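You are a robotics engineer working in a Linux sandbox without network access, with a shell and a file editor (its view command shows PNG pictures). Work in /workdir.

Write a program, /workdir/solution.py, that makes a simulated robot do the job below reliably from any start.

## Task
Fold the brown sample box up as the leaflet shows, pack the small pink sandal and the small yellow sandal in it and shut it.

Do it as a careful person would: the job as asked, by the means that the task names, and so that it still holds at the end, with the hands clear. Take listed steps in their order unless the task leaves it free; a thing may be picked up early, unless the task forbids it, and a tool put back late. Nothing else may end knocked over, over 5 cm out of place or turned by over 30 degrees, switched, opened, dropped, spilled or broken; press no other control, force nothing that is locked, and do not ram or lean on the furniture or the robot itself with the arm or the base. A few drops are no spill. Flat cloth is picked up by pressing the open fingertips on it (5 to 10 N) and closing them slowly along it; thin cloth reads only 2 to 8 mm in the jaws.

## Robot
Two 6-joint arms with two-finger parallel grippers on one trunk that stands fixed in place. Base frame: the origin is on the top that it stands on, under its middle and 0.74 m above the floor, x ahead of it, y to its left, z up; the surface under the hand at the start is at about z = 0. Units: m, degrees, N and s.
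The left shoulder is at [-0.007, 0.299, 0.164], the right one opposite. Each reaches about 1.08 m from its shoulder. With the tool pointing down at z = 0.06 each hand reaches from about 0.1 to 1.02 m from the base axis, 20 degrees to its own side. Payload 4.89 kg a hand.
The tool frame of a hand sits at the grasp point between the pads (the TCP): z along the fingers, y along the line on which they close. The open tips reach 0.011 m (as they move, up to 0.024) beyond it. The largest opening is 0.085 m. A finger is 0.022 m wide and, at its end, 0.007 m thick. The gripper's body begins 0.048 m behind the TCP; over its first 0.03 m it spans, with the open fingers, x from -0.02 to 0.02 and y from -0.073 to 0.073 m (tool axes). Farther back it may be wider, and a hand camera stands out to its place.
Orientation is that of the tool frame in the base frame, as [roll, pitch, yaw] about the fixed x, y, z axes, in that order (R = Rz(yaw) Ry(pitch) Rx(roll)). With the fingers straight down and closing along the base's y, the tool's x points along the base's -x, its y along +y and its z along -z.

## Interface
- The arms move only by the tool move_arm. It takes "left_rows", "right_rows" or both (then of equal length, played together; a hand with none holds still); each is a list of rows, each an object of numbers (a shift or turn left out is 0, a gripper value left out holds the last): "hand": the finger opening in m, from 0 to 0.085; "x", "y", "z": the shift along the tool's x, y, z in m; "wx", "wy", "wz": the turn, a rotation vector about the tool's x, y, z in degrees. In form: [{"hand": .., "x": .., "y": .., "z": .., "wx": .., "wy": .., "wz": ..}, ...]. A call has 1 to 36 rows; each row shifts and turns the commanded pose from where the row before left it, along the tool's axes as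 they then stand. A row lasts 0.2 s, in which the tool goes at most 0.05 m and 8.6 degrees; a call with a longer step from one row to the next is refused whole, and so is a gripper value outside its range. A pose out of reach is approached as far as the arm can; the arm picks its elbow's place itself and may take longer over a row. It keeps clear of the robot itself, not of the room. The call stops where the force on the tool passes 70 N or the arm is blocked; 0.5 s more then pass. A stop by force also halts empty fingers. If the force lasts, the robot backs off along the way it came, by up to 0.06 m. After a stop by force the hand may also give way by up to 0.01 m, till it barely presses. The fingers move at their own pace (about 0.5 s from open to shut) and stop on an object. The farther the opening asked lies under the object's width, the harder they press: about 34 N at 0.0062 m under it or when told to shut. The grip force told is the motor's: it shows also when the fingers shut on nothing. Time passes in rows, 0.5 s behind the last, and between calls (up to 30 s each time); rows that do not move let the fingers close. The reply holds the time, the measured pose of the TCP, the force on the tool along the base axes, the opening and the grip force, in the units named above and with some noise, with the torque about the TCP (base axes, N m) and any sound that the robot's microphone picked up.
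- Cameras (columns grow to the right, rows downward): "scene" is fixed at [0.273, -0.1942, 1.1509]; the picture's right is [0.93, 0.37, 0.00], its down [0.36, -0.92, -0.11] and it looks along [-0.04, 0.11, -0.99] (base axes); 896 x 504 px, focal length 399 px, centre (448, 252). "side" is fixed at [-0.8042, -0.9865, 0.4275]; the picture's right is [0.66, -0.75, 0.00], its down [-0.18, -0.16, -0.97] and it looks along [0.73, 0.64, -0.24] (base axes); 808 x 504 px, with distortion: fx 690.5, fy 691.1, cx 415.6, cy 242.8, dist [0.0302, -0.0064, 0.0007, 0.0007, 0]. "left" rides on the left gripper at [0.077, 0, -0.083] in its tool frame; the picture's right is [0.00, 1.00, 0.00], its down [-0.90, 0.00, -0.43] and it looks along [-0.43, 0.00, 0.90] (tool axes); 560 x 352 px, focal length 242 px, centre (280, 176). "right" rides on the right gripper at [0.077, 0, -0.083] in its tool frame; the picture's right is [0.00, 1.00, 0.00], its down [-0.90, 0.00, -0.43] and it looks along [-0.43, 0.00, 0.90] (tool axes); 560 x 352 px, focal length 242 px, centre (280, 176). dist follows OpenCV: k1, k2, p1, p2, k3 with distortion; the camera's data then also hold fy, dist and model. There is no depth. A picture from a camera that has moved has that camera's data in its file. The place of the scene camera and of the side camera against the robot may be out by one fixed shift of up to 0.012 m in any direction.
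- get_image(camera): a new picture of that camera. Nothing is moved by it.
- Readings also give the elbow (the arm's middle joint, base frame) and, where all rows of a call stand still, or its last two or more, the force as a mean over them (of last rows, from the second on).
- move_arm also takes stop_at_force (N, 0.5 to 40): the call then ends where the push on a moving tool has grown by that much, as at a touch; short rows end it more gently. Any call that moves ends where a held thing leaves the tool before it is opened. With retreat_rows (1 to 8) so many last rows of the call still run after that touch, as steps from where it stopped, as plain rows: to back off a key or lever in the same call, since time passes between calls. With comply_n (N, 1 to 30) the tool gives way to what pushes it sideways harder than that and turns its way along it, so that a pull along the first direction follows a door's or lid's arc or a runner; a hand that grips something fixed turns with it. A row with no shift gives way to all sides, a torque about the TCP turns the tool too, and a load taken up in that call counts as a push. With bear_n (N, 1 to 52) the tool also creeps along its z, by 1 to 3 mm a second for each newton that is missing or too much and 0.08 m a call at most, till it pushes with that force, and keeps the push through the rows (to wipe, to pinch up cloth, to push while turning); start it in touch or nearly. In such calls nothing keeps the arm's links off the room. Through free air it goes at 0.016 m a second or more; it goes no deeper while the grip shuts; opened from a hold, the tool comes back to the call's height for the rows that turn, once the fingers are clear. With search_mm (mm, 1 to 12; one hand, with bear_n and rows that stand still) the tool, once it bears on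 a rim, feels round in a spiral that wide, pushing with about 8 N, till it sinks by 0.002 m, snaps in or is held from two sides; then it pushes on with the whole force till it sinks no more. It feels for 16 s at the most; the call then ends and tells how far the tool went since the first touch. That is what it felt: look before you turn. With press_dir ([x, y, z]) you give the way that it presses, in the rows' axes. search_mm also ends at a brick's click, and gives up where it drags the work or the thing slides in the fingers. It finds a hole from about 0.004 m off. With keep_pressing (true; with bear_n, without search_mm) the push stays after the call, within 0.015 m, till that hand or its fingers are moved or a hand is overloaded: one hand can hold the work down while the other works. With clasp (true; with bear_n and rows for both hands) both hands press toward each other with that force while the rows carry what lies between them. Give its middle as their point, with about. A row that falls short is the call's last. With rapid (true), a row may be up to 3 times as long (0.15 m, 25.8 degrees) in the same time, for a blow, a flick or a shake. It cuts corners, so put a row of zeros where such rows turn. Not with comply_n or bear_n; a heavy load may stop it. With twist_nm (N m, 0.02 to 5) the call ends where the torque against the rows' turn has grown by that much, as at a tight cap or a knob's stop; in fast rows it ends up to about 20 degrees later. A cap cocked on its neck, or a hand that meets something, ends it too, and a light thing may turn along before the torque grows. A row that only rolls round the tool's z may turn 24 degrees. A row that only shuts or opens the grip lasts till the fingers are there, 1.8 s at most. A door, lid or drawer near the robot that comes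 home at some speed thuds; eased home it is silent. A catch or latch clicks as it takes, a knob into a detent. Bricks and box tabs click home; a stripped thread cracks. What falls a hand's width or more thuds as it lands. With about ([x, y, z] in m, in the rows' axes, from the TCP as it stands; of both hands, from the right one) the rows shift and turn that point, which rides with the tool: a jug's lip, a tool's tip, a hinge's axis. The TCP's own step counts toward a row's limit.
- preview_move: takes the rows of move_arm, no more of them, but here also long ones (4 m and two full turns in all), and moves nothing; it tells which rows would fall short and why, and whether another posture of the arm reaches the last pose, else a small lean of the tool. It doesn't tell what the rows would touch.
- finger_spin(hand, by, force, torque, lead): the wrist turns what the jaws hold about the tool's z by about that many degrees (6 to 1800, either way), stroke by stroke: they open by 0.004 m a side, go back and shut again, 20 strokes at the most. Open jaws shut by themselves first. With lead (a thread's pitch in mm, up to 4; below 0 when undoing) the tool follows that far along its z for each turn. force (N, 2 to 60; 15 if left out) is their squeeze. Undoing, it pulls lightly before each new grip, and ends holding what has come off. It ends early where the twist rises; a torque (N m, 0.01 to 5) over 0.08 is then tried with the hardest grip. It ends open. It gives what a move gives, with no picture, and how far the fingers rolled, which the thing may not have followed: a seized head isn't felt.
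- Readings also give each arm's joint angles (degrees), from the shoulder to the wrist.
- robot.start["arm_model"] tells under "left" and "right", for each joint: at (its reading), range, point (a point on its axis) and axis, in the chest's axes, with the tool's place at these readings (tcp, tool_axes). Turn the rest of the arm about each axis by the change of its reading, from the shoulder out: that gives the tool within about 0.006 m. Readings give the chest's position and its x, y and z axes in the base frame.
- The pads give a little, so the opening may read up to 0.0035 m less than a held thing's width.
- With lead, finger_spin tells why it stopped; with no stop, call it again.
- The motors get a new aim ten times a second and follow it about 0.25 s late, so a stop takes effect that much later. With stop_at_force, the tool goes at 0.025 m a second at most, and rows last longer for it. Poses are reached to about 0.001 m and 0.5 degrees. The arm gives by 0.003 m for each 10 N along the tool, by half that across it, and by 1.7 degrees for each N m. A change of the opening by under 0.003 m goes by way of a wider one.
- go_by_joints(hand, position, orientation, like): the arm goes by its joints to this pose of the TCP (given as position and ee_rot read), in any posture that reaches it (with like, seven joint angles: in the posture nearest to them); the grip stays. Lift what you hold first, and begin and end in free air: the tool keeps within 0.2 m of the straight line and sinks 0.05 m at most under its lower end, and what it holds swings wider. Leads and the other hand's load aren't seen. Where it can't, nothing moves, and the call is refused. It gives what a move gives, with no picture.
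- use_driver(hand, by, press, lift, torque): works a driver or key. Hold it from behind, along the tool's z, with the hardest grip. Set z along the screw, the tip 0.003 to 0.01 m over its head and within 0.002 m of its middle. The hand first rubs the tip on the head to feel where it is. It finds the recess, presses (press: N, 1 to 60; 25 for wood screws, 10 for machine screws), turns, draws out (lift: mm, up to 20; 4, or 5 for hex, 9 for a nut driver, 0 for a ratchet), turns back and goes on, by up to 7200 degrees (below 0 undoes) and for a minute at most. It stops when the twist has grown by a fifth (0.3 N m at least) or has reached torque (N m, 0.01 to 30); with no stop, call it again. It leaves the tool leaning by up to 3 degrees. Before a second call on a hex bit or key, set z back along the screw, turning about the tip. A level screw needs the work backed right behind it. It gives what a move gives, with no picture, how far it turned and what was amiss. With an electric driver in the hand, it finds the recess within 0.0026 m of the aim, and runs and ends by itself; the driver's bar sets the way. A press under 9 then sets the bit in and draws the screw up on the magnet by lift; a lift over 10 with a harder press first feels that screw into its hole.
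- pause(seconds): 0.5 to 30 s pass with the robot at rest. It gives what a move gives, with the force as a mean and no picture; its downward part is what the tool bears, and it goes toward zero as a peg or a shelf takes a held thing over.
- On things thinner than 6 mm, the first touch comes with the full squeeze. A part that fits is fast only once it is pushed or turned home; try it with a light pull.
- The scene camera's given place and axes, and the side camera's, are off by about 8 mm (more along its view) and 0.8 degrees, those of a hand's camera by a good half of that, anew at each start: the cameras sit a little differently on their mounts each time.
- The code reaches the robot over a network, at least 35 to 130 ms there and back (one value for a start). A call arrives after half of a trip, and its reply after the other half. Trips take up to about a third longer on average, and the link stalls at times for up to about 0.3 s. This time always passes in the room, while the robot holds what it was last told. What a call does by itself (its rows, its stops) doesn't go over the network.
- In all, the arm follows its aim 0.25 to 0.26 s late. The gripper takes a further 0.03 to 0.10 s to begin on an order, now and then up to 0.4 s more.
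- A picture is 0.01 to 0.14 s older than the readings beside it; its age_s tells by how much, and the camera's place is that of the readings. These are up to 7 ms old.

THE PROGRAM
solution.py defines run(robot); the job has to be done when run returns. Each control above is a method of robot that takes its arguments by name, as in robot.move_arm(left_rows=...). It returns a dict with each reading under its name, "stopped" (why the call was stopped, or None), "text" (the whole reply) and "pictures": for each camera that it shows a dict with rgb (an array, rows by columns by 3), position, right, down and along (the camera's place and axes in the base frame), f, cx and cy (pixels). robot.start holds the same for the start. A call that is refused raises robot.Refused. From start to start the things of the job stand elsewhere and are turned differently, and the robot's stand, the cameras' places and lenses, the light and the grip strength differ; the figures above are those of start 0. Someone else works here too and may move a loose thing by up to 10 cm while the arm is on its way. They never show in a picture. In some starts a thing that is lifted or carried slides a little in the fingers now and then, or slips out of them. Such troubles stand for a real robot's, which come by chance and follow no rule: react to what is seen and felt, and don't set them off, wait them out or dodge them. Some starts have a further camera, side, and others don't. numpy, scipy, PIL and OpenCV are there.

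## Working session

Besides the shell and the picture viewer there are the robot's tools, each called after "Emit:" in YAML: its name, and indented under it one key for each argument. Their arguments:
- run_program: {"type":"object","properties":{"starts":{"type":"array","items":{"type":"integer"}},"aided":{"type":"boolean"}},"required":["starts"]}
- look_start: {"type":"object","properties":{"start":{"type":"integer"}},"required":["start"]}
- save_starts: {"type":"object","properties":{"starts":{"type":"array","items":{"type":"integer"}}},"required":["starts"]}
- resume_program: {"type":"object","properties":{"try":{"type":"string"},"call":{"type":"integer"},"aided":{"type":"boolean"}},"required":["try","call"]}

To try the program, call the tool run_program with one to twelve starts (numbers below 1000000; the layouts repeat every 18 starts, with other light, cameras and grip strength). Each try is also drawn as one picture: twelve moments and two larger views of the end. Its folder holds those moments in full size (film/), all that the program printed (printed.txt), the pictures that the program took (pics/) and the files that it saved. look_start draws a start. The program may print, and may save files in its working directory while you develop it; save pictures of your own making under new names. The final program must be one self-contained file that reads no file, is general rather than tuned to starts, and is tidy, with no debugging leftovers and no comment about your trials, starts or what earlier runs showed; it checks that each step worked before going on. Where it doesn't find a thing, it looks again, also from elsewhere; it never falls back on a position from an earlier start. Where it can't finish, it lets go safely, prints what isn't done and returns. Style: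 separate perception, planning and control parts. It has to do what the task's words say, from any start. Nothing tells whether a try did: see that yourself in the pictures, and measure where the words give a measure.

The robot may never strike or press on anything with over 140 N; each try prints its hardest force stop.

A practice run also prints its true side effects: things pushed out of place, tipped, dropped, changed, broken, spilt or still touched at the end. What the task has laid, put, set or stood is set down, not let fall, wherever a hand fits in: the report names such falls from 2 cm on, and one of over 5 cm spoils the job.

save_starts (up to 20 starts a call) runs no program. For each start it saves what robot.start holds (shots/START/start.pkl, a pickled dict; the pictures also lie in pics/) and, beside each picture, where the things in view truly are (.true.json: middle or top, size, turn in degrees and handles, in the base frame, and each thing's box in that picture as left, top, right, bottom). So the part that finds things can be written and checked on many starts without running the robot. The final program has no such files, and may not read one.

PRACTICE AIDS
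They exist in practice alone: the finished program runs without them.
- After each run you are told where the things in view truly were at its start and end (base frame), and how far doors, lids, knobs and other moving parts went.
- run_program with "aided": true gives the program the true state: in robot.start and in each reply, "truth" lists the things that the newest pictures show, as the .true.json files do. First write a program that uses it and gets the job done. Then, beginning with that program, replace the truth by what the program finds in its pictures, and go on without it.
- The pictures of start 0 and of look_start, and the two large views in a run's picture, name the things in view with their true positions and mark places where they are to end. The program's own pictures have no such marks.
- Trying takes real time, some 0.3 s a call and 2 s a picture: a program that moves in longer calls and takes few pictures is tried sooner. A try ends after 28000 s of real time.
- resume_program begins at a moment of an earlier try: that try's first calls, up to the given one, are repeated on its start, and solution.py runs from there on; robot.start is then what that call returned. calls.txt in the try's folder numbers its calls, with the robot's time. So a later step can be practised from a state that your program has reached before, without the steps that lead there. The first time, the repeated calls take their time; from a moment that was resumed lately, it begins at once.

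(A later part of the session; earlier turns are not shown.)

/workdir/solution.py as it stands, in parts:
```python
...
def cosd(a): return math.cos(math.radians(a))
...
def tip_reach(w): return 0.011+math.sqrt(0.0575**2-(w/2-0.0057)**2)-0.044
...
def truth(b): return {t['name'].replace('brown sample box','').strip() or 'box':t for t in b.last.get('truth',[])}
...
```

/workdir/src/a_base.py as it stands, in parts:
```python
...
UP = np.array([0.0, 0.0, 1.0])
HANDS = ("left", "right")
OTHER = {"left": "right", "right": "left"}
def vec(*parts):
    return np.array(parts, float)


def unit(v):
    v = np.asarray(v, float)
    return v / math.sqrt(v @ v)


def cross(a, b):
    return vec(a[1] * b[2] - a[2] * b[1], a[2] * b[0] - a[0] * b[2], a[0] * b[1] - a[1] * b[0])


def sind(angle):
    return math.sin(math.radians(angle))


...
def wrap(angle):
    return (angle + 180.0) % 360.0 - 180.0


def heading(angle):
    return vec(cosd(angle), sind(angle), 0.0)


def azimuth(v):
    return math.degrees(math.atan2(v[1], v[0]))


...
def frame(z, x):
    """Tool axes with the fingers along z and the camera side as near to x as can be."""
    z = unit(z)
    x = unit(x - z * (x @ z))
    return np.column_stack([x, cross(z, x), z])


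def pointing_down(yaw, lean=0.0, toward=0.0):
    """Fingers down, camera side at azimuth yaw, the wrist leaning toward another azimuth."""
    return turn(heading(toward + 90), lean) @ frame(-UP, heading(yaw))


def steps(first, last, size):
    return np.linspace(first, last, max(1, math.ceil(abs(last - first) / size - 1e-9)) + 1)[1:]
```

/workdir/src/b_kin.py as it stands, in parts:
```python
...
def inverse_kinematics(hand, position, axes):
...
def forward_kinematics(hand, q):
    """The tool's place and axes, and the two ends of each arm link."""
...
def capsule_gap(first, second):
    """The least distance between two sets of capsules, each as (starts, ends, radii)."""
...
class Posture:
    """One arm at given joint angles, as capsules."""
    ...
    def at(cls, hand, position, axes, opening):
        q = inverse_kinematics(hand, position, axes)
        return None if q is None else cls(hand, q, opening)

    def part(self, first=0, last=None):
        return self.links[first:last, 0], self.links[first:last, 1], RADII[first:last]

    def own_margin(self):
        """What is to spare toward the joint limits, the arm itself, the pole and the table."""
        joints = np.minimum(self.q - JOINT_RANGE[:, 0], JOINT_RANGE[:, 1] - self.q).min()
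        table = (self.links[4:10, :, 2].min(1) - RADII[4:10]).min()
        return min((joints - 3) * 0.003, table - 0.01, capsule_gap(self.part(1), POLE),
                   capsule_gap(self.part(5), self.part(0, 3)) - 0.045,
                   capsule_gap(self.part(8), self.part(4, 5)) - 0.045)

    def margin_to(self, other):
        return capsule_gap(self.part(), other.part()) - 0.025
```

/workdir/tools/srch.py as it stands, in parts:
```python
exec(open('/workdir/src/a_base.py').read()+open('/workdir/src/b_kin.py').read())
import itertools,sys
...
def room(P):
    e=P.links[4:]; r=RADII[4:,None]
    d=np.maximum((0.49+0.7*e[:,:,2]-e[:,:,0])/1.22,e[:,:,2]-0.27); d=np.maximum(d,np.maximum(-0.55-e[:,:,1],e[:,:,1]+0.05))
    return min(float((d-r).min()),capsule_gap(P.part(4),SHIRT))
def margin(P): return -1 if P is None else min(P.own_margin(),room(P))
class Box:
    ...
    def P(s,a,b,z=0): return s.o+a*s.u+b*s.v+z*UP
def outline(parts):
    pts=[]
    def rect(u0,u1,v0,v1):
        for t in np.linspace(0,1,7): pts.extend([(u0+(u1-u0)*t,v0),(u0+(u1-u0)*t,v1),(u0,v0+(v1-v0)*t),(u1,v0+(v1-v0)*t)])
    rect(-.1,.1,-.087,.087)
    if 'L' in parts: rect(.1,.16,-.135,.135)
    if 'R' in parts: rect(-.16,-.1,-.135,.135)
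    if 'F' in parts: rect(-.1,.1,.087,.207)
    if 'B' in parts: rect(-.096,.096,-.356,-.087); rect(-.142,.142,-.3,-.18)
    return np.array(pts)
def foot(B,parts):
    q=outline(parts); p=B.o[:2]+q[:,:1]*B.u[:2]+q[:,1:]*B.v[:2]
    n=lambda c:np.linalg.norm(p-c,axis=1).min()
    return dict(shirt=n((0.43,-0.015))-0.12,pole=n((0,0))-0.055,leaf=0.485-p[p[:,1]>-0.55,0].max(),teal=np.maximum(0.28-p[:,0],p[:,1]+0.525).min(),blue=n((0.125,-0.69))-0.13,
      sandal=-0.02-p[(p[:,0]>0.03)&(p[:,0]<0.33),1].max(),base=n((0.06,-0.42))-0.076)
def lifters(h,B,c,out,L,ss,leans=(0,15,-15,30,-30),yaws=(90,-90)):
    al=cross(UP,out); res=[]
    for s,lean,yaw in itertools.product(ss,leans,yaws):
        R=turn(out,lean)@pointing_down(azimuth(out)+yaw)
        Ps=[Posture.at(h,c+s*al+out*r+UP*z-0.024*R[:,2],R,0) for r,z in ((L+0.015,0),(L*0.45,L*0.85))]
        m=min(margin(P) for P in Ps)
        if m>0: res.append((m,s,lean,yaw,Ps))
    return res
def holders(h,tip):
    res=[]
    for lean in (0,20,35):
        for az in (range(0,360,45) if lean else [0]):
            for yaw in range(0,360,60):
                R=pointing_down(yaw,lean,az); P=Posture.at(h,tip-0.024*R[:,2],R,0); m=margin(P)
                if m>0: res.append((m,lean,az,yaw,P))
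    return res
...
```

```bash
cd /workdir; cat >> tools/srch.py <<'E'
def sweepers(h,pts,leans=(0,15)):
    res=[]
    for lean in leans:
        for az in (range(0,360,45) if lean else [0]):
            for yaw in range(0,360,45):
                R=pointing_down(yaw,lean,az); Ps=[Posture.at(h,p-0.024*R[:,2],R,0) for p in pts]
                m=min(min(margin(P),P.margin_to(BASE)+0.02 if h=='left' and P else 1) for P in Ps)
                if m>0: res.append((m,lean,az,yaw,Ps))
    return res
BASE=Posture('right',vec(-160,10,100,110,90,0),0)
def best_sweep(pts,spots,hands=HANDS,leans=(0,15)):
    out=[]
    for h in hands:
        best=(-1,); S=sweepers(h,pts,leans)
        if S:
          for tag,sp in spots:
            for Hd in holders(OTHER[h],sp):
                for l in S:
                    pen=l[1]*3e-4+Hd[1]*1e-4; m=min(l[0],Hd[0],0.03)-pen
                    if m<=best[0]: continue
                    for P in l[4]:
                        m=min(m,P.margin_to(Hd[4])-pen)
                        if m<=best[0]: break
                    if m>best[0]: best=(round(m,3),h,l[1:4],tag,Hd[1:4])
        out.append(best)
    return max(out)
E
cat > tools/s2.py <<'E'
exec(open('/workdir/tools/srch.py').read())
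for x,y,az in ((0.22,-0.18,15),(0.22,-0.14,15),(0.23,-0.16,5)):
    B=Box(x,y,az); print(x,y,az,{k:round(float(v),3) for k,v in foot(B,'FB').items() if v<0})
    spots=[((a,b),B.P(a,b,0.003)) for a in (-0.07,0.07) for b in (0.19,0.05,-0.06,-0.2,-0.29)]
    for su,sv in ((1,1),(1,-1),(-1,1),(-1,-1)):
        pts=[B.P(su*(0.1015-a),sv*(0.083+b),0.03) for a,b in ((-0.035,0.04),(0.03,0.035),(0.045,-0.005),(0.018,-0.04))]
        print('  ',su,sv,best_sweep(pts,spots),flush=True)
E
time python3 tools/s2.py
```

```text
0.22 -0.18 15 {'teal': -0.001, 'sandal': -0.066, 'base': -0.001}
   1 1 (-1,)
   1 -1 (0.03, 'right', (0, 0, 45), (0.07, 0.19), (0, 0, 60))
   -1 1 (0.024, 'right', (15, 0, 270), (0.07, 0.19), (20, 45, 180))
   -1 -1 (-0.023, 'left', (15, 90, 90), (0.07, 0.19), (35, 45, 240))
0.22 -0.14 15 {'sandal': -0.106}
   1 1 (-1,)
   1 -1 (0.03, 'right', (0, 0, 45), (0.07, 0.19), (0, 0, 60))
   -1 1 (0.015, 'right', (15, 315, 315), (0.07, 0.19), (0, 0, 60))
   -1 -1 (-0.017, 'left', (15, 45, 0), (0.07, -0.06), (35, 0, 0))
0.23 -0.16 5 {'shirt': -0.008, 'sandal': -0.075, 'base': -0.026}
   1 1 (-1,)
   1 -1 (0.03, 'right', (0, 0, 45), (-0.07, 0.19), (0, 0, 0))
   -1 1 (0.021, 'right', (15, 0, 315), (0.07, -0.2), (35, 45, 240))
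   -1 -1 (-0.027, 'left', (15, 90, 90), (0.07, 0.05), (20, 0, 240))
real	0m18.582s
user	0m18.394s
sys	0m0.244s
```

```bash
cd /workdir; cat > tools/s2.py <<'E'
exec(open('/workdir/tools/srch.py').read())
from multiprocessing import Pool
def job(a):
    x,y,az=a
    B=Box(x,y,az); f=foot(B,'FB'); bad={k:round(float(v),3) for k,v in f.items() if v<0}
    if any(v<-0.012 for k,v in bad.items() if k not in('base','sandal')) or f['sandal']<-0.11: return
    if min(np.linalg.norm(B.P(su*0.115,b)[:2]-(0.06,-0.42)) for su in (1,-1) for b in (-0.14,-0.07,0,0.07,0.14))<0.08: return
    spots=[((a,b),B.P(a,b,0.003)) for a in (-0.07,0.07) for b in (0.19,0.0,-0.17,-0.29) if B.P(a,b)[0]>-0.05 and np.linalg.norm(B.P(a,b)[:2]-(0.06,-0.42))>0.11]
    o=[]
    for su,sv in ((-1,-1),(1,-1),(-1,1),(1,1)):
        pts=[B.P(su*(0.1015-a),sv*(0.083+b),0.03) for a,b in ((-0.035,0.04),(0.04,0.02),(0.018,-0.04))]
        b=best_sweep(pts,spots,leans=(0,)); o.append('%s%3d'%(b[1][0],b[0]*1000) if b[0]>0 else '  - ')
        if (su,sv)==(-1,-1) and b[0]<=0: return
    print(az,x,y,'RB LB RF LF',*o,bad,flush=True)
with Pool(2) as p: p.map(job,[(x,y,az) for az in range(-105,91,15) for x in (0.12,0.16,0.20,0.24,0.28) for y in (-0.12,-0.16,-0.20,-0.24,-0.28)],1)
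E
time python3 tools/s2.py | sort -n | cut -c1-150
```

```text
-105 0.16 -0.24 RB LB RF LF r 21   -  l 28 l 18 {'pole': -0.006}
-90 0.12 -0.2 RB LB RF LF r  2   -  l 28   -  {}
-90 0.28 -0.24 RB LB RF LF l 20   -    -  l 28 {'leaf': -0.002, 'base': -0.038}
-90 0.28 -0.28 RB LB RF LF l 20   -  l  1 l 28 {'leaf': -0.002, 'base': -0.074}
-75 0.12 -0.2 RB LB RF LF r 18   -  l 28 l 25 {}
-60 0.12 -0.16 RB LB RF LF r 21   -  l 26 l 16 {'sandal': -0.05, 'base': -0.023}
-45 0.12 -0.16 RB LB RF LF r  3   -  l 23 l 28 {'shirt': -0.004, 'sandal': -0.077, 'base': -0.07}
75 0.12 -0.2 RB LB RF LF l 16 l 30   -    -  {'shirt': -0.003, 'leaf': -0.004}
real	0m13.191s
user	0m23.655s
sys	0m0.185s
```

```bash
cd /workdir; cat > src/c_plan.py <<'E'

# ----------------------------------------------------------------------------------------------
# Planning: the room, the box and free paths
# ----------------------------------------------------------------------------------------------

CARD = 0.003
HALF_U, HALF_V, WALL = 0.1015, 0.0865, 0.058
EAR_V = 0.083
INNER_V, INNER = 0.151, 0.056
LID_V, FLAP_V, FLAP = -0.145, -0.308, 0.048
WING_U, WING = 0.096, 0.046


class Failed(Exception):
    """A step that can't be done or didn't work."""


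class Box:
    """The box's place: u runs to its left side, v to its front wall."""

    def __init__(self, x, y, angle):
        self.origin, self.angle = vec(x, y, 0.0), wrap(angle)
        self.u, self.v = heading(angle), heading(angle + 90)

    def at(self, u, v, z=0.0):
        return self.origin + u * self.u + v * self.v + z * UP

    def local(self, point):
        return (np.asarray(point) - self.origin) @ np.column_stack([self.u, self.v, UP])


class Room:
    """What stands round the work place, as capsules and the leaflet's slope."""

    def __init__(self):
        self.heaps = (np.array([[0.43, -0.02, 0.01], [0.13, -0.72, -0.04], [0.34, -0.62, -0.03]]),
                      np.array([[0.43, 0.03, 0.01], [0.13, -0.72, -0.04], [0.6, -0.62, -0.03]]),
                      vec(0.115, 0.15, 0.11))
        self.leaflet_x = 0.49

    def margin(self, posture):
        if posture is None:
            return -1.0
        ends = posture.links[4:]
        x, y, z = ends[..., 0], ends[..., 1], ends[..., 2]
        leaflet = np.max([(self.leaflet_x + 0.7 * z - x) / 1.22, z - 0.27, -0.55 - y, y + 0.05], axis=0)
        return min(posture.own_margin(), float((leaflet - RADII[4:, None]).min()),
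                   capsule_gap(posture.part(4), self.heaps))


def free_path(start, goal, margin):
    """Joint angles from start to goal along which margin(q) doesn't get worse than at the ends."""
    least = min(0.0, margin(start), margin(goal)) - 0.002

    def reach(a, b):
        count = max(1, math.ceil(np.abs(b - a).max() / 2.5))
        for i in range(1, count + 1):
            if margin(a + (b - a) * i / count) < least:
                return (i - 1) / count
        return 1.0

    if reach(start, goal) == 1.0:
        return [start, goal]
    rng = np.random.default_rng(1)
    low = np.maximum(np.minimum(start, goal) - vec(35, 35, 45, 45, 30, 40), JOINT_RANGE[:, 0])
    high = np.minimum(np.maximum(start, goal) + vec(35, 35, 45, 45, 30, 40), JOINT_RANGE[:, 1])
    low[4], high[4] = max(low[4], 20), min(high[4], 160)
    weight = vec(1, 1, 1, 0.5, 0.5, 0.2)
    trees = [([start], [-1]), ([goal], [-1])]

    def grow(tree, target):
        near = int(np.argmin(np.abs((np.array(tree[0]) - target) * weight).sum(1)))
        share = reach(tree[0][near], target)
        if share > 0:
            tree[0].append(tree[0][near] + (target - tree[0][near]) * (share if share == 1.0 else 0.8 * share))
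            tree[1].append(near)
        return share

    def branch(tree):
        nodes, i = [], len(tree[0]) - 1
        while i >= 0:
            nodes.append(tree[0][i])
            i = tree[1][i]
        return nodes

    for count in range(1500):
        first, second = trees[count % 2], trees[1 - count % 2]
        if grow(first, rng.uniform(low, high)) > 0 and grow(second, first[0][-1]) == 1.0:
            path = branch(trees[0])[::-1] + branch(trees[1])[1:]
            for _ in range(40):
                if len(path) < 3:
                    break
                i = int(rng.integers(len(path) - 2))
                j = int(rng.integers(i + 1, len(path) - 1))
                a = path[i] + (path[i + 1] - path[i]) * rng.uniform() ** 2
                b = path[j + 1] + (path[j] - path[j + 1]) * rng.uniform() ** 2
                if reach(path[i], path[j + 1]) == 1.0:
                    path = path[:i + 1] + path[j + 1:]
                elif reach(a, b) == 1.0:
                    path = path[:i + 1] + [a, b] + path[j + 1:]
            return path
    return None


def path_margin(room, hand, path, others=(), floor=-1.0):
    """The least margin along a list of tool poses; a jump of the wrist counts as a failure."""
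    least, before = 1.0, None
    for position, axes, opening in path:
        posture = Posture.at(hand, position, axes, opening)
        if posture is None or (before is not None and np.abs(posture.q - before).max() > 120):
            return -1.0
        before = posture.q
        least = min(least, room.margin(posture), *(posture.margin_to(other) for other in others))
        if least <= floor:
            break
    return least


def tip_pose(tip, axes, opening=0.0):
    """The tool pose that has the middle between the fingertips at tip."""
    return tip - tip_reach(opening) * axes[:, 2], axes, opening


def backed(pose, distance):
    return pose[0] - distance * pose[1][:, 2], pose[1], pose[2]


def raised(pose, height):
    return pose[0] + height * UP, pose[1], pose[2]


def holding_axes(most=35):
    for lean in range(0, most + 1, 17):
        for toward in range(0, 360, 45) if lean else (0,):
            for yaw in range(0, 360, 45):
                yield lean, pointing_down(yaw, lean, toward)

E
cat > src/d_ctrl.py <<'E'

# ----------------------------------------------------------------------------------------------
# Control: the arms
# ----------------------------------------------------------------------------------------------

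REST = {"left": (vec(0.3, 0.3, 0.3), pointing_down(180), 0.0),
        "right": (vec(-0.235, -0.625, 0.35), pointing_down(35), 0.0)}


class Arms:
    """Moves the hands along tool poses (position, axes, opening) and keeps track of their aims."""

    def __init__(self, robot, room):
        self.robot, self.room, self.reading = robot, room, robot.start
        self.aim = {hand: (*self.pose(hand), min(0.085, max(0.0, self.width(hand)))) for hand in HANDS}
        self.ceiling = 0.075

    def pose(self, hand):
        return (vec(*self.reading[hand + "_position"]),
                Rotation.from_euler("xyz", self.reading[hand + "_ee_rot"], degrees=True).as_matrix())

    def force(self, hand):
        return vec(*self.reading[hand + "_contact_force"])

    def width(self, hand):
        return self.reading[hand + "_gripper_width"]

    def posture(self, hand):
        return Posture.at(hand, *self.aim[hand])

    @staticmethod
    def between(start, path, step, swing):
        """The path cut into rows."""
        rows = []
        for pose in path:
            twist = Rotation.from_matrix(start[1].T @ pose[1]).as_rotvec()
            count = max(1, math.ceil(np.linalg.norm(pose[0] - start[0]) / step - 1e-9),
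                        math.ceil(math.degrees(np.linalg.norm(twist)) / swing - 1e-9))
            rows += [(start[0] + (pose[0] - start[0]) * i / count,
                      start[1] @ Rotation.from_rotvec(twist * i / count).as_matrix(), pose[2])
                     for i in range(1, count + 1)]
            start = pose
        return rows

    def send(self, hand, poses, **options):
        rows, (position, axes, opening) = [], self.aim[hand]
        for pose in poses:
            change = (*(axes.T @ (pose[0] - position)), *Rotation.from_matrix(axes.T @ pose[1]).as_rotvec(degrees=True))
            rows.append(dict(zip(("x", "y", "z", "wx", "wy", "wz"), map(float, change))))
            if abs(pose[2] - opening) > 1e-6:
                rows[-1]["hand"] = float(pose[2])
            position, axes, opening = pose
        self.reading = self.robot.move_arm(**{hand + "_rows": rows}, **options)
        self.aim[hand] = poses[-1]
        stopped = self.reading["stopped"]
        done = len(poses)
        if stopped:
            row = re.search(r"row (\d+)", stopped)
            done = min(done, int(row.group(1))) if row else done
        slack = 0.006 + 0.0005 * np.linalg.norm(self.force(hand))
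        if stopped or np.linalg.norm(self.pose(hand)[0] - poses[-1][0]) > slack:
            self.aim[hand] = (*self.pose(hand), poses[done - 1][2])
            stopped = stopped or "fell short"
        return stopped, done

    def move(self, hand, *path, step=0.04, swing=7.5, settle=0, **options):
        """Follows the path; returns why it ended early, or None. A card's edge that leaves the pads is no stop."""
        rows = self.between(self.aim[hand], path, step, swing)
        rows += [rows[-1]] * settle
        for _ in range(len(rows) // 36 + 12):
            stopped, done = self.send(hand, rows[:36], **options)
            if stopped and "held thing" not in stopped:
                return stopped
            rows = self.between(self.aim[hand], rows[done - 1:], step, swing) if stopped else rows[done:]
            if not rows:
                return None
        return "stopped again and again"

    def must(self, hand, *path, **options):
        stopped = self.move(hand, *path, **options)
        if stopped:
            raise Failed(f"the {hand} hand was stopped ({stopped})")

    def grip(self, hand, opening, settle=2):
        self.move(hand, (*self.aim[hand][:2], opening), settle=settle)
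        return self.width(hand)

    def plan_travel(self, hand, pose, other):
        start, goal = inverse_kinematics(hand, *self.aim[hand][:2]), inverse_kinematics(hand, *pose[:2])
        if start is None or goal is None:
            return None
        opening = max(pose[2], self.aim[hand][2])
        ends = [Posture(hand, q, opening) for q in (start, goal)]
        lowest = min(self.ceiling, *((end.links[8:, :, 2].min(1) - HAND_RADII).min() for end in ends))

        def margin(q):
            posture = Posture(hand, q, opening)
            height = (posture.links[8:, :, 2].min(1) - HAND_RADII).min()
            return min(self.room.margin(posture), posture.margin_to(other), height - lowest)

        corners = free_path(start, goal, margin)
        if corners is None:
            return None
        path, last = [], self.aim[hand]
        dense = [(*forward_kinematics(hand, a + (b - a) * share)[:2], pose[2]) for a, b in zip(corners, corners[1:])
                 for share in steps(0, 1, 1 / max(1.0, np.abs(b - a).max()))]
        for here, ahead in zip(dense, dense[1:]):
            if (np.linalg.norm(ahead[0] - last[0]) > 0.047
                    or np.trace(last[1].T @ ahead[1]) < 1 + 2 * cosd(8.2)):
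                path.append(here)
                last = here
        return path + [pose]

    def travel(self, hand, pose):
        """Goes through free air to the pose."""
        path = self.plan_travel(hand, pose, self.posture(OTHER[hand]))
        if path is None:
            raise Failed(f"no free path for the {hand} hand")
        self.must(hand, *path, step=0.048, swing=8.3)

    def rest(self, hand):
        if np.linalg.norm(self.aim[hand][0] - REST[hand][0]) > 0.01:
            self.travel(hand, REST[hand])

E
cat > src/z_dev.py <<'E'

import time, pickle
np.set_printoptions(suppress=True,linewidth=200)
_LOG=open('log.txt','w')
def log(*a): print(*a,file=_LOG,flush=True)
class Spy:
    """Wraps the robot: counts calls, logs notes, keeps the truth."""
    def __init__(s,robot):
        s.r=robot; s.start=robot.start; s.n=0; s.T={}; s.take(robot.start); s.Refused=robot.Refused; s.t=0
    def take(s,rep):
        if 'truth' in rep: s.T={t['name'].replace('brown sample box','').strip() or 'box':t for t in rep['truth']}
        s.t=rep.get('time',0)
    def __getattr__(s,k):
        def f(**kw):
            rep=getattr(s.r,k)(**kw)
            if k!='preview_move': s.n+=1
            s.take(rep)
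            if k=='move_arm':
                nt=[l[:170] for l in rep['text'].split('\n') if l and not re.match(r'(time|left_|right_|chest|left joints|right joints)',l) and 'stops so far' not in l]
                if nt: log('  NOTE #%d'%s.n,nt)
            return rep
        return f
def angles(spy):
    sh=lambda k:''.join(w[0] for w in k.split()) if ' ' in k else k
    return ' '.join('%s=%.0f'%(sh(k),v['now']) for k,v in sorted(spy.T.items()) if 'now' in v and abs(v['now'])>0.7)
def true_box(spy):
    T=spy.T; b=T['box']; az=b['yaw']+180; est=[]
    for k,t in T.items():
        if k in('left side','right side','front wall','back wall'):
            a=azimuth(t['axis']); est.append(wrap((a-az)*4)/4)
    B=Box(*b['centre'][:2],az); d=[]
    for k,t in T.items():
        if k in('lid flap','inner wall','lid') and 'pivot' in t and t['pivot'][2]<0.006:
            l=B.local(t['pivot']); d.append((l[1],l[0]))
    if d:
        d=np.array(d); az-=math.degrees((d[:,0]*d[:,1]).sum()/(d[:,0]**2).sum())
    return Box(*b['centre'][:2],az)
def show(job,hand,B,tag=''):
    a=job.arms; M=np.column_stack([B.u,B.v,UP]); spy=job.robot; x=spy.T.get('box')
    log(tag,'#%d'%spy.n,hand[0],'aim',(B.local(a.aim[hand][0])*1000).round(0),'err',((a.pose(hand)[0]-a.aim[hand][0])@M*1000).round(1),'F',(a.force(hand)@M).round(1),'w',round(a.width(hand)*1000,1),
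        'box',x and (B.local(x['centre'])*1000).round(0),x and round(wrap(x['yaw']+180-B.angle)),x and x['tilt'] or '',angles(spy))
E
cat > tools/b.sh <<'E'
#!/bin/bash
cd /workdir; cat src/[a-y]_*.py src/z_dev.py "$@" > solution.py; python3 -m py_compile solution.py
E
grep -n "stopped in row" runs/*/log.txt | head -5 | cut -c1-250; python3 - <<'E'
import json
for t in json.load(open('/workdir/shots/2/pics/000_scene.true.json'))['things']:
    if 'pivot' in t: print(t['name'],t['centre'],t['pivot'],t['axis'],t.get('handles'))
E
```

```text
runs/006_start2/log.txt:6:  NOTE #5 ['stopped in row 3 (right hand): the held thing left the tool; the commanded pose is now the measured one']
runs/007_start2/log.txt:9:  NOTE #7 ['stopped in row 3 (left hand): the held thing left the tool; the commanded pose is now the measured one']
runs/015_start2/log.txt:8:  NOTE #9 ['stops so far: 1, the hardest at 75 N', 'stopped in row 5 (left hand): the force on the tool passed its limit at 75 N (the readings are from after the stop); the commanded pose is now the measured one']
runs/016_start7/log.txt:10:  NOTE #13 ['stopped in row 3 (left hand): the held thing left the tool; the commanded pose is now the measured one']
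runs/016_start7/log.txt:14:  NOTE #20 ['stopped in row 2 (left hand): the held thing left the tool; the commanded pose is now the measured one']
brown sample box lid flap [0.434, -0.482, 0.002] [0.419, -0.463, 0.002] [-0.79, -0.61, 0.0] [[0.445, -0.496, 0.002]]
brown sample box left side [0.334, -0.139, 0.002] [0.311, -0.157, 0.002] [0.61, -0.79, 0.0] None
brown sample box left front ear [0.265, -0.05, 0.002] [0.284, -0.073, 0.002] [0.79, 0.61, 0.0] [[0.242, -0.04, 0.002]]
brown sample box left back ear [0.403, -0.228, 0.002] [0.386, -0.205, 0.002] [-0.79, -0.61, 0.0] [[0.408, -0.253, 0.002]]
brown sample box left lid wing [0.466, -0.328, 0.002] [0.446, -0.339, 0.002] [0.61, -0.79, 0.0] [[0.49, -0.327, 0.002]]
brown sample box lid [0.37, -0.398, 0.002] [0.319, -0.334, 0.002] [-0.79, -0.61, 0.0] None
```

```bash
cd /workdir; cat > src/e_fold.py <<'E'

# ----------------------------------------------------------------------------------------------
# Planning: the folds
# ----------------------------------------------------------------------------------------------

class Crease:
    """A crease that lies on the table, with the panel that hangs on it."""

    def __init__(self, middle, out, reach):
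        self.middle, self.out, self.reach = middle + CARD / 2 * UP, out, reach
        self.along = cross(UP, out)

    def ray(self, angle):
        return cosd(angle) * self.out + sind(angle) * UP

    def point(self, angle, radius, along=0.0):
        return self.middle + along * self.along + radius * self.ray(angle)

    def grasp(self, angle, along, camera, opening, radius=0.05):
        return self.point(angle, radius, along), frame(-self.ray(angle), camera * self.along), opening


def side_crease(box, side):
    return Crease(box.at(side * HALF_U, 0), side * box.u, WALL + 0.0005)


def best_of(options):
    """The option with the highest score; options yields (score, option)."""
    return max(options, key=lambda scored: scored[0], default=(-1.0, None))


def plan_press(room, hand, spots, others):
    """The best way to press the closed fingertips on one of the spots, clear of the other postures."""
    best = (-1.0, None)
    for spot in spots:
        for lean, axes in holding_axes():
            pose, cost = tip_pose(spot, axes), lean * 1e-4
            if best[0] >= 0.03 - cost:
                continue
            score = min(0.03, path_margin(room, hand, [pose, backed(pose, 0.07)], others, best[0] + cost)) - cost
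            if score > best[0]:
                best = (score, pose)
    return best


def plan_lift(room, crease, alongs, depths, last=88):
    """One hand pins the blank while the other pushes on the panel's edge and carries it up."""
    best = (-1.0, None)
    for hand in HANDS:
        for along in alongs:
            for yaw in (90, -90):
                axes = pointing_down(azimuth(crease.out) + yaw)
                start = tip_pose(crease.point(0, crease.reach + 0.015, along), axes)
                path = [raised(start, 0.09), start, tip_pose(crease.point(last, 0.045, along), axes)]
                path.append(raised(path[-1], 0.05))
                own = path_margin(room, hand, path)
                if min(own, 0.03) <= best[0]:
                    continue
                spots = [crease.point(0, -depth, along) + CARD / 2 * UP for depth in depths]
                score, hold = plan_press(room, OTHER[hand], spots, [Posture.at(hand, *pose) for pose in path])
                if min(own, score) > best[0]:
                    best = (min(own, score), (hand, along, axes, hold))
    return best


def resting(hand):
    return Posture.at(hand, *REST[hand])


def plan_alone(room, paths):
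    """The best hand for the best of the paths, with the other hand at rest."""
    return best_of((min(0.03, path_margin(room, hand, path, [resting(OTHER[hand])])) - cost, (hand, path))
                   for cost, path in paths for hand in HANDS)


def overfold_paths(crease, first, last, alongs):
    for along in alongs:
        for camera in (1, -1):
            start = crease.grasp(first, along, camera, 0.04)
            arc = [crease.grasp(angle, along, camera, 0.0) for angle in steps(first, last, 7.5)]
            yield abs(along) * 0.05, [backed(start, 0.07), start] + arc


def ear_paths(box, side, end):
    """One finger stands on the base in the corner, the other sweeps the ear round toward it."""
    def spot(inward, outward):
        return box.at(side * (HALF_U - inward), end * (EAR_V + outward), CARD)

    anchor = spot(0.018, -0.042)
    tips = [spot(-0.031, 0.026)]
    for angle, radius in ((10, 0.03), (30, 0.032), (50, 0.034), (70, 0.036), (90, 0.038), (105, 0.04), (120, 0.042),
                          (135, 0.044), (150, 0.046)):
        tips.append(spot(radius * sind(angle) - 0.007 * cosd(angle), radius * cosd(angle) + 0.007 * sind(angle)))
    for camera in (1, -1):
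        path = []
        for tip in tips:
            span = np.linalg.norm(tip - anchor)
            across = unit(unit(tip - anchor) + 0.06 * UP)
            axes = frame(-UP + across * across[2], camera * cross(UP, across))
            path.append(tip_pose(anchor + across * span / 2, axes, max(span - 0.007, 0.003)))
        yield 0.0, [raised(path[0], 0.08)] + path


def carry_paths(box, goal, wall_angle, sides=(1, -1)):
    """The box is slid to the goal by a side wall."""
    swing = wrap(goal.angle - box.angle)
    count = max(1, math.ceil(abs(swing) / 7), math.ceil(np.linalg.norm(goal.origin - box.origin) / 0.02))
    stages = [Box(*(box.origin + (goal.origin - box.origin) * share)[:2], box.angle + swing * share)
              for share in np.linspace(0, 1, count + 1)[1:]]
    for side in sides:
        for along in (0.0, 0.04, -0.04):
            for camera in (1, -1):
                start = side_crease(box, side).grasp(wall_angle, along, camera, 0.04)
                yield abs(along) * 0.05, [backed(start, 0.06), start] + [
                    side_crease(stage, side).grasp(wall_angle, along, camera, 0.0) for stage in stages]

E
cat > tools/s3.py <<'E'
exec(''.join(open('/workdir/src/'+f).read() for f in ('a_base.py','b_kin.py','c_plan.py','d_ctrl.py','e_fold.py')))
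src=open('/workdir/tools/srch.py').read(); exec(src[src.index('def outline'):src.index('def lifters')].replace('B.o[','B.origin['))
from multiprocessing import Pool
room=Room(); f=lambda b:'%s%3d'%(b[1][0][0],b[0]*1000) if b[0]>0 else '  - '
def job(a):
    B=Box(*a); bad={k:round(float(v),3) for k,v in foot(B,'FB').items() if v<0}
    if any(v<-0.015 for k,v in bad.items() if k not in('base','sandal')): return
    R=side_crease(B,-1); L=side_crease(B,1)
    o=['Lfold',f(plan_alone(room,overfold_paths(L,85,138,(0,.04,-.04)))),'Rlift',f(plan_lift(room,R,(-.07,0),(.1,.16))),'Rfold',f(plan_alone(room,overfold_paths(R,48,138,(0,-.05)))),'ears LF RF LB RB']
    o+=[f(plan_alone(room,ear_paths(B,s,e))) for e in (1,-1) for s in (1,-1)]
    o+=['F',f(plan_lift(room,Crease(B.at(0,INNER_V),B.v,INNER),(-.07,0,.07),(.03,.1,.17)))]
    return ' '.join(map(str,[a,*o,bad]))
if __name__=='__main__':
  with Pool(2) as p:
    for r in p.map(job,[(x,y,az) for az in (-10,0,10,20,30) for x in (0.16,0.19,0.22,0.25) for y in (-0.14,-0.17,-0.20,-0.23)],1):
        if r: print(r)
E
time python3 tools/s3.py | sed "s/'//g"
```

```text
(0.16, -0.14, -10) Lfold l  8 Rlift r 28 Rfold r 15 ears LF RF LB RB   -    -  l 30 l 30 F l 28 {sandal: -0.101, base: -0.069}
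(0.16, -0.17, -10) Lfold l  8 Rlift r 21 Rfold r 10 ears LF RF LB RB l  5   -  l 30 l 30 F l 28 {sandal: -0.071, base: -0.039}
(0.16, -0.2, -10) Lfold l 10 Rlift r 28 Rfold r 13 ears LF RF LB RB r 20 l 10 l 30 l 10 F l 28 {sandal: -0.041, base: -0.038}
(0.19, -0.14, -10) Lfold r 10 Rlift r 28 Rfold r 14 ears LF RF LB RB   -    -  l 30 l 30 F l 28 {shirt: -0.005, sandal: -0.101, base: -0.061}
(0.19, -0.17, -10) Lfold l 11 Rlift r 19 Rfold r 14 ears LF RF LB RB   -  l  4 l 30 l 30 F l 28 {shirt: -0.01, sandal: -0.071, base: -0.064}
(0.19, -0.2, -10) Lfold l 12 Rlift r 28 Rfold r 11 ears LF RF LB RB l  0 l 24 l 30 l 12 F l 26 {shirt: -0.014, sandal: -0.041, base: -0.057}
(0.16, -0.14, 0) Lfold r  8 Rlift r 21 Rfold r 13 ears LF RF LB RB l 10   -  l 30 l 30 F l 30 {sandal: -0.087, base: -0.062}
(0.16, -0.17, 0) Lfold r  8 Rlift r 28 Rfold r 11 ears LF RF LB RB l 13   -  l 30 l 23 F l 28 {sandal: -0.057, base: -0.059}
(0.16, -0.2, 0) Lfold l  7 Rlift r 25 Rfold r 11 ears LF RF LB RB r 22 l 19 l 30   -  F l 28 {sandal: -0.027, base: -0.072}
(0.19, -0.14, 0) Lfold l  8 Rlift r 19 Rfold r 13 ears LF RF LB RB   -    -  l 30 l 30 F l 30 {sandal: -0.087, base: -0.064}
(0.19, -0.17, 0) Lfold r 12 Rlift r 28 Rfold r 10 ears LF RF LB RB   -  r  7 l 30 l 26 F l 28 {teal: -0.001, sandal: -0.057, base: -0.06}
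(0.19, -0.2, 0) Lfold l  8 Rlift r 23 Rfold r 10 ears LF RF LB RB   -  l 30 l 30   -  F l 28 {teal: -0.006, sandal: -0.027, base: -0.064}
(0.22, -0.14, 0) Lfold r 13 Rlift r 17 Rfold r  4 ears LF RF LB RB   -  r  6 l 30 l 30 F l 28 {shirt: -0.01, sandal: -0.087, base: -0.058}
(0.22, -0.17, 0) Lfold r 11 Rlift r 28 Rfold r  2 ears LF RF LB RB   -  l 23 l 30 l 30 F l 28 {shirt: -0.01, teal: -0.001, sandal: -0.057, base: -0.055}
(0.19, -0.14, 10) Lfold r  2 Rlift r 30 Rfold l  0 ears LF RF LB RB l  2   -  l 30 l 30 F l 30 {sandal: -0.101, base: -0.041}
(0.19, -0.17, 10) Lfold r  0 Rlift r 23 Rfold l  4 ears LF RF LB RB l  4 l 21 l 30 l  9 F l 30 {sandal: -0.071, base: -0.046}
(0.19, -0.2, 10) Lfold   -  Rlift r  7 Rfold l  8 ears LF RF LB RB r  9 l 30 l 30   -  F l 28 {teal: -0.014, blue: -0.003, sandal: -0.041, base: -0.051}
(0.22, -0.14, 10) Lfold l  4 Rlift r 28 Rfold l 13 ears LF RF LB RB   -  r  8 l 30 l 30 F l 30 {sandal: -0.101, base: -0.011}
(0.22, -0.17, 10) Lfold l  6 Rlift r 21 Rfold l 13 ears LF RF LB RB   -  l 30 l 30 l 16 F l 30 {sandal: -0.071, base: -0.017}
(0.19, -0.2, 20) Lfold l  2 Rlift   -  Rfold l 16 ears LF RF LB RB r 29 l 30 l 30   -  F l 28 {pole: -0.008, teal: -0.01, sandal: -0.049, base: -0.018}
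(0.22, -0.14, 20) Lfold   -  Rlift r 20 Rfold l 15 ears LF RF LB RB   -  l 25 l 21 l 30 F l 30 {sandal: -0.109}
(0.22, -0.17, 20) Lfold   -  Rlift r  1 Rfold l 15 ears LF RF LB RB   -  l 30 l 30 l 14 F l 30 {teal: -0.001, sandal: -0.079}
(0.25, -0.14, 20) Lfold   -  Rlift r 20 Rfold l 14 ears LF RF LB RB   -  l 30 l  7 l 30 F l 30 {shirt: -0.008, leaf: -0.001, sandal: -0.109}
(0.25, -0.17, 20) Lfold   -  Rlift   -  Rfold l 14 ears LF RF LB RB   -  l 30 l 29 l 30 F l 30 {leaf: -0.001, teal: -0.002, sandal: -0.079}
(0.16, -0.2, 30) Lfold l  9 Rlift   -  Rfold l 13 ears LF RF LB RB l 30 l 30 l 30   -  F l 16 {pole: -0.008, teal: -0.003, sandal: -0.049, base: -0.009}
(0.19, -0.2, 30) Lfold l  8 Rlift   -  Rfold l 18 ears LF RF LB RB l 30 l 30 l 30   -  F l 30 {teal: -0.015, sandal: -0.049}
(0.22, -0.17, 30) Lfold l  5 Rlift   -  Rfold l 17 ears LF RF LB RB r 22 l 30 l 30 l 25 F l 30 {pole: -0.004, leaf: -0.008, teal: -0.001, sandal: -0.079}
real	0m25.633s
user	0m49.168s
sys	0m0.248s
```

```bash
cd /workdir; sed -i 's/for az in (-10,0,10,20,30) for x in (0.16,0.19,0.22,0.25) for y in (-0.14,-0.17,-0.20,-0.23)/for az in (-36,-30,-24,-18,-12) for x in (0.13,0.15,0.17,0.19) for y in (-0.21,-0.23,-0.25)/' tools/s3.py; time python3 tools/s3.py | sed "s/'//g; s/ears LF RF LB RB/ears/"
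```

```text
(0.13, -0.21, -36) Lfold   -  Rlift r 26 Rfold   -  ears l 30 r 18   -  l 30 F l 23 {sandal: -0.036, base: -0.045}
(0.13, -0.23, -36) Lfold l  5 Rlift r  2 Rfold   -  ears l 30 l 18   -  l 30 F l 15 {sandal: -0.016, base: -0.059}
(0.13, -0.25, -36) Lfold l  3 Rlift r 14 Rfold   -  ears l 30 l 30   -  l 21 F l 20 {blue: -0.003, base: -0.072}
(0.15, -0.21, -36) Lfold r  1 Rlift r 25 Rfold   -  ears l 30 r 23   -  l 30 F l 22 {shirt: -0.004, sandal: -0.036, base: -0.033}
(0.15, -0.23, -36) Lfold l 15 Rlift r  2 Rfold   -  ears l 30 l 24   -  l 30 F l 16 {sandal: -0.016, base: -0.048}
(0.15, -0.25, -36) Lfold l  7 Rlift r 14 Rfold   -  ears l 30 l 30   -  l 16 F l 19 {blue: -0.01, base: -0.053}
(0.17, -0.23, -36) Lfold l 19 Rlift r  4 Rfold   -  ears l 30 l 30   -  l 30 F l 16 {sandal: -0.016, base: -0.031}
(0.17, -0.25, -36) Lfold l 16 Rlift l 14 Rfold   -  ears l 30 l 30   -  l 14 F l 19 {blue: -0.015, base: -0.051}
(0.19, -0.23, -36) Lfold l 26 Rlift r  7 Rfold   -  ears l 30 l 30 l  4 l 30 F l 16 {shirt: -0.012, sandal: -0.016, base: -0.025}
(0.13, -0.21, -30) Lfold l  5 Rlift r 16 Rfold   -  ears l 30 r  6   -  l 30 F l 22 {sandal: -0.039, base: -0.039}
(0.13, -0.23, -30) Lfold l 10 Rlift r  9 Rfold   -  ears l 30 l 21   -  l 27 F l 14 {sandal: -0.019, base: -0.053}
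(0.15, -0.21, -30) Lfold l  5 Rlift r 15 Rfold   -  ears l 30 r 20   -  l 30 F l 25 {shirt: -0.009, sandal: -0.039, base: -0.025}
(0.15, -0.23, -30) Lfold l 20 Rlift r  9 Rfold   -  ears l 30 l 27   -  l 23 F l 18 {blue: -0.005, sandal: -0.019, base: -0.042}
(0.17, -0.23, -30) Lfold l 23 Rlift r 10 Rfold   -  ears l 30 l 30   -  l 20 F l 16 {shirt: -0.009, blue: -0.015, sandal: -0.019, base: -0.036}
(0.13, -0.21, -24) Lfold l 14 Rlift r  5 Rfold   -  ears l 30 r  1   -  l 30 F l 25 {blue: -0.003, sandal: -0.04, base: -0.03}
(0.15, -0.21, -24) Lfold l 14 Rlift r  4 Rfold   -  ears l 30 r 12 l  3 l 30 F l 25 {shirt: -0.006, blue: -0.01, sandal: -0.04, base: -0.027}
(0.17, -0.21, -18) Lfold l 15 Rlift r 20 Rfold r 14 ears l 28 l 21 l 29 l 15 F l 26 {shirt: -0.015, blue: -0.015, sandal: -0.038, base: -0.022}
(0.13, -0.21, -12) Lfold l 10 Rlift r 28 Rfold r  3 ears l 30 r  5 l  9 l  9 F l 26 {blue: -0.015, sandal: -0.033, base: -0.03}
(0.15, -0.21, -12) Lfold l 11 Rlift r 28 Rfold r 12 ears l 30 l 12 l 25 l  5 F l 27 {blue: -0.011, sandal: -0.033, base: -0.032}
(0.17, -0.21, -12) Lfold l 12 Rlift r 28 Rfold r 13 ears l 21 l 22 l 30 l  4 F l 26 {shirt: -0.0, blue: -0.007, sandal: -0.033, base: -0.043}
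real	0m32.299s
user	1m3.613s
sys	0m0.108s
```

```bash
cd /workdir; cat > src/j_job.py <<'E'

# ----------------------------------------------------------------------------------------------
# Control: the job
# ----------------------------------------------------------------------------------------------

WORK = Box(0.17, -0.205, -14)


class Job:
    def __init__(self, robot):
        self.robot, self.room = robot, Room()
        self.arms = Arms(robot, self.room)

    def need(self, scored, what):
        if scored[0] < -0.004:
            raise Failed(f"no room to {what}")
        return scored[1]

    def press(self, hand, pose, depth):
        self.arms.travel(hand, backed(pose, 0.08))
        self.arms.must(hand, raised(pose, 0.004))
        self.arms.must(hand, raised(pose, -depth), step=0.005)

    def lift_panel(self, crease, alongs, depths, last=88):
        arms = self.arms
        hand, along, axes, hold = self.need(plan_lift(self.room, crease, alongs, depths, last), "lift a panel")
        holder = OTHER[hand]
        arms.rest(hand) if hand == "left" else None
        start = tip_pose(crease.point(0, crease.reach + 0.015, along) - 0.003 * UP, axes)
        if hand == "right":
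            arms.rest(holder)
            arms.travel(hand, raised(start, 0.09))
            self.press(holder, hold, 0.010)
        else:
            self.press(holder, hold, 0.010)
            arms.travel(hand, raised(start, 0.09))
        show(self, holder, self.box, "hold")
        arms.must(hand, raised(start, 0.005))
        arms.must(hand, start, step=0.005)
        show(self, hand, self.box, "down")
        radius = crease.reach - 0.0085

        def pose(angle):
            return tip_pose(crease.point(angle, radius, along) + 0.005 * crease.out - 0.003 * cosd(angle) * UP, axes)

        arms.must(hand, pose(0), step=0.005)
        show(self, hand, self.box, "push")
        for part in ((0, 20), (20, 40), (40, 60)):
            arms.must(hand, *[pose(angle) for angle in steps(*part, 5)])
            show(self, hand, self.box, part[1])
        top = tip_pose(crease.point(last, 0.042, along) + 0.008 * crease.out, axes)
        arms.must(hand, top, step=0.01)
        show(self, hand, self.box, "top")
        arms.must(hand, raised(tip_pose(crease.point(55, 0.062, along) + 0.008 * crease.out, axes), 0.0),
                  raised(tip_pose(crease.point(50, 0.065, along) + 0.008 * crease.out, axes), 0.06))
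        arms.must(holder, backed(hold, 0.08))
        show(self, hand, self.box, "free")

    def alone(self, paths, what):
        hand, path = self.need(plan_alone(self.room, paths), what)
        self.arms.rest(OTHER[hand])
        self.arms.travel(hand, path[0])
        return hand, path

    def overfold(self, crease, first, last, alongs):
        arms = self.arms
        hand, path = self.alone(overfold_paths(crease, first, last, alongs), "fold a panel")
        arms.must(hand, path[1])
        show(self, hand, self.box, "at")
        arms.grip(hand, 0.0)
        show(self, hand, self.box, "shut")
        arms.must(hand, *path[2:])
        show(self, hand, self.box, "over")
        back = [p for p, angle in zip(path[2:], steps(first, last, 7.5)) if angle >= 0.6 * (last - 14) - 3][::-1]
        arms.must(hand, *back)
        arms.grip(hand, 0.04)
        arms.must(hand, backed(arms.aim[hand], 0.07))
        show(self, hand, self.box, "free")

    def carry(self, goal, wall_angle, sides):
        arms = self.arms
        hand, path = self.alone(carry_paths(self.box, goal, wall_angle, sides), "move the box")
        arms.must(hand, path[1])
        show(self, hand, self.box, "at")
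        arms.grip(hand, 0.0)
        show(self, hand, self.box, "shut")
        arms.must(hand, *path[2:], settle=1)
        show(self, hand, goal, "there")
        arms.grip(hand, 0.04)
        arms.must(hand, backed(arms.aim[hand], 0.07))
        show(self, hand, goal, "free")

    def fold_ear(self, side, end):
        arms = self.arms
        hand, path = self.alone(ear_paths(self.box, side, end), "fold an ear")
        arms.must(hand, raised(path[1], 0.004))
        show(self, hand, self.box, "above")
        arms.must(hand, raised(path[1], -0.005), step=0.005)
        show(self, hand, self.box, "planted")
        for k in (2, 5, 8):
            arms.must(hand, *[raised(pose, -0.005) for pose in path[k:k + 3]], swing=12)
            show(self, hand, self.box, "sweep")
        arms.must(hand, *[raised(pose, -0.005) for pose in path[9:4:-1]])
        arms.must(hand, raised(arms.aim[hand], 0.085))
        show(self, hand, self.box, "free")
E
sed -i 's/, swing=12)/)/' src/j_job.py
cat > src/x1.py <<'E'
def run(robot):
    spy=Spy(robot); job=Job(spy); a=job.arms
    a.rest('right'); a.rest('left'); spy.get_image(camera='scene'); log(sorted(spy.T))
    def see(): job.box=true_box(spy); log('SEE',job.box.origin,job.box.angle,'t',spy.t); return job.box
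    job.lift_panel(side_crease(see(),1),(0,.06,-.06),(.1,.16))
    see(); job.carry(WORK,55,(1,))
    job.overfold(side_crease(see(),1),52,138,(0,.04,-.04))
    job.lift_panel(side_crease(see(),-1),(0,-.06),(.1,.16))
    job.overfold(side_crease(see(),-1),48,138,(0,-.05))
    see(); job.fold_ear(1,1)
    see()
E
mkdir -p exp; mv src/x1.py exp/; tools/b.sh exp/x1.py
```

```text
(no output)
```

Emit:
run_program:
  starts: [4]
  aided: true

```text
start 4: the program ran to its end; ended at 132 s after 62 calls; force stops 0; side effects: none; picture: runs/017_start4/film.png
truly, at the start (base frame, m): brown sample box middle [0.184, -0.26, 0.002], turned 173.0 degrees; small pink sandal middle [0.038, 0.195, 0.015], turned 5.0 degrees; brown sample box inside top [0.184, -0.262, 0.003], turned 173.0 degrees; small yellow sandal middle [0.106, 0.099, 0.015], turned -174.0 degrees; grey t-shirt middle [0.43, -0.019, 0.047]; folded teal t-shirt middle [0.467, -0.724, 0.029], turned -89.0 degrees; folded teal t-shirt middle [0.484, -0.719, 0.009], turned -91.0 degrees; brown sample box left front ear middle [0.327, -0.165, 0.002], turned to -0.0 degrees (shut 90.0, open 0.0); box leaflet middle [0.626, -0.286, 0.133], turned -88.0 degrees; jewel stud middle [0.438, 0.234, 0.022], turned 0.0 degrees; brown sample box left lid wing middle [0.274, -0.503, 0.002], turned to 0.0 degrees (shut 90.0, open 0.0); brown sample box inner wall middle [0.206, -0.082, 0.002], turned to -0.0 degrees (shut 90.0, open 0.0); brown sample box wall top middle [0.202, -0.113, 0.002], turned to -0.0 degrees (shut 90.0, open 0.0); brown sample box left side middle [0.314, -0.276, 0.002], turned to 0.0 degrees (shut 90.0, open 0.0); bent shank middle [0.257, 0.212, 0.035], turned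 0.0 degrees; brown sample box left back ear middle [0.3, -0.388, 0.002], turned to 0.0 degrees (shut 90.0, open 0.0)
truly, at the end (base frame, m): brown sample box middle [0.113, -0.233, 0.002], turned 177.0 degrees; small pink sandal middle [0.038, 0.195, 0.015], turned 5.0 degrees; small yellow sandal middle [0.106, 0.099, 0.015], turned -174.0 degrees; brown sample box left front ear middle [0.247, -0.126, 0.013], turned to 3.0 degrees (shut 90.0, open 0.0); brown sample box left side middle [0.242, -0.239, 0.011], turned to 19.5 degrees (shut 90.0, open 0.0); brown sample box front wall middle [0.119, -0.117, 0.002], turned to 0.0 degrees (shut 90.0, open 0.0); brown sample box wall top middle [0.12, -0.085, 0.002], turned to -0.0 degrees (shut 90.0, open 0.0); brown sample box inner wall middle [0.122, -0.053, 0.002], turned to 0.0 degrees (shut 90.0, open 0.0); brown sample box left back ear middle [0.237, -0.351, 0.011], turned to 0.3 degrees (shut 90.0, open 0.0); grey t-shirt middle [0.43, -0.019, 0.047]; brown sample box back wall middle [0.108, -0.348, 0.002], turned to -0.0 degrees (shut 90.0, open 0.0); brown sample box right front ear middle [0.005, -0.115, 0.028], turned to -1.1 degrees (shut 90.0, open 0.0); right footbed middle [0.311, 0.294, 0.033], turned 0.0 degrees; bent shank middle [0.257, 0.212, 0.035], turned 0.0 degrees; brown sample box right side middle [0.0, -0.227, 0.028], turned to 65.7 degrees (shut 90.0, open 0.0); right slotted sole middle [0.311, 0.405, 0.033], turned 0.0 degrees
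truly, parts that move: brown sample box left front ear turns from 90 (shut) to 0 (open) degrees: -0 at the start, -2.1 to 17.7 on the way, 3 at the end; brown sample box left lid wing turns from 90 (shut) to 0 (open) degrees: 0 at the start, 0 to 0 on the way, 0 at the end; brown sample box inner wall turns from 90 (shut) to 0 (open) degrees: -0 at the start, -0 to -0 on the way, 0 at the end; brown sample box wall top turns from 90 (shut) to 0 (open) degrees: -0 at the start, -0 to -0 on the way, -0 at the end; brown sample box left side turns from 90 (shut) to 0 (open) degrees: 0 at the start, -0.1 to 137.3 on the way, 19.5 at the end; brown sample box left back ear turns from 90 (shut) to 0 (open) degrees: 0 at the start, -2 to 0.3 on the way, 0.3 at the end; brown sample box front wall turns from 90 (shut) to 0 (open) degrees: -0 at the start, -0 to 0.4 on the way, 0 at the end; brown sample box back wall turns from 90 (shut) to 0 (open) degrees: -0 at the start, -0.1 to -0 on the way, -0 at the end
```

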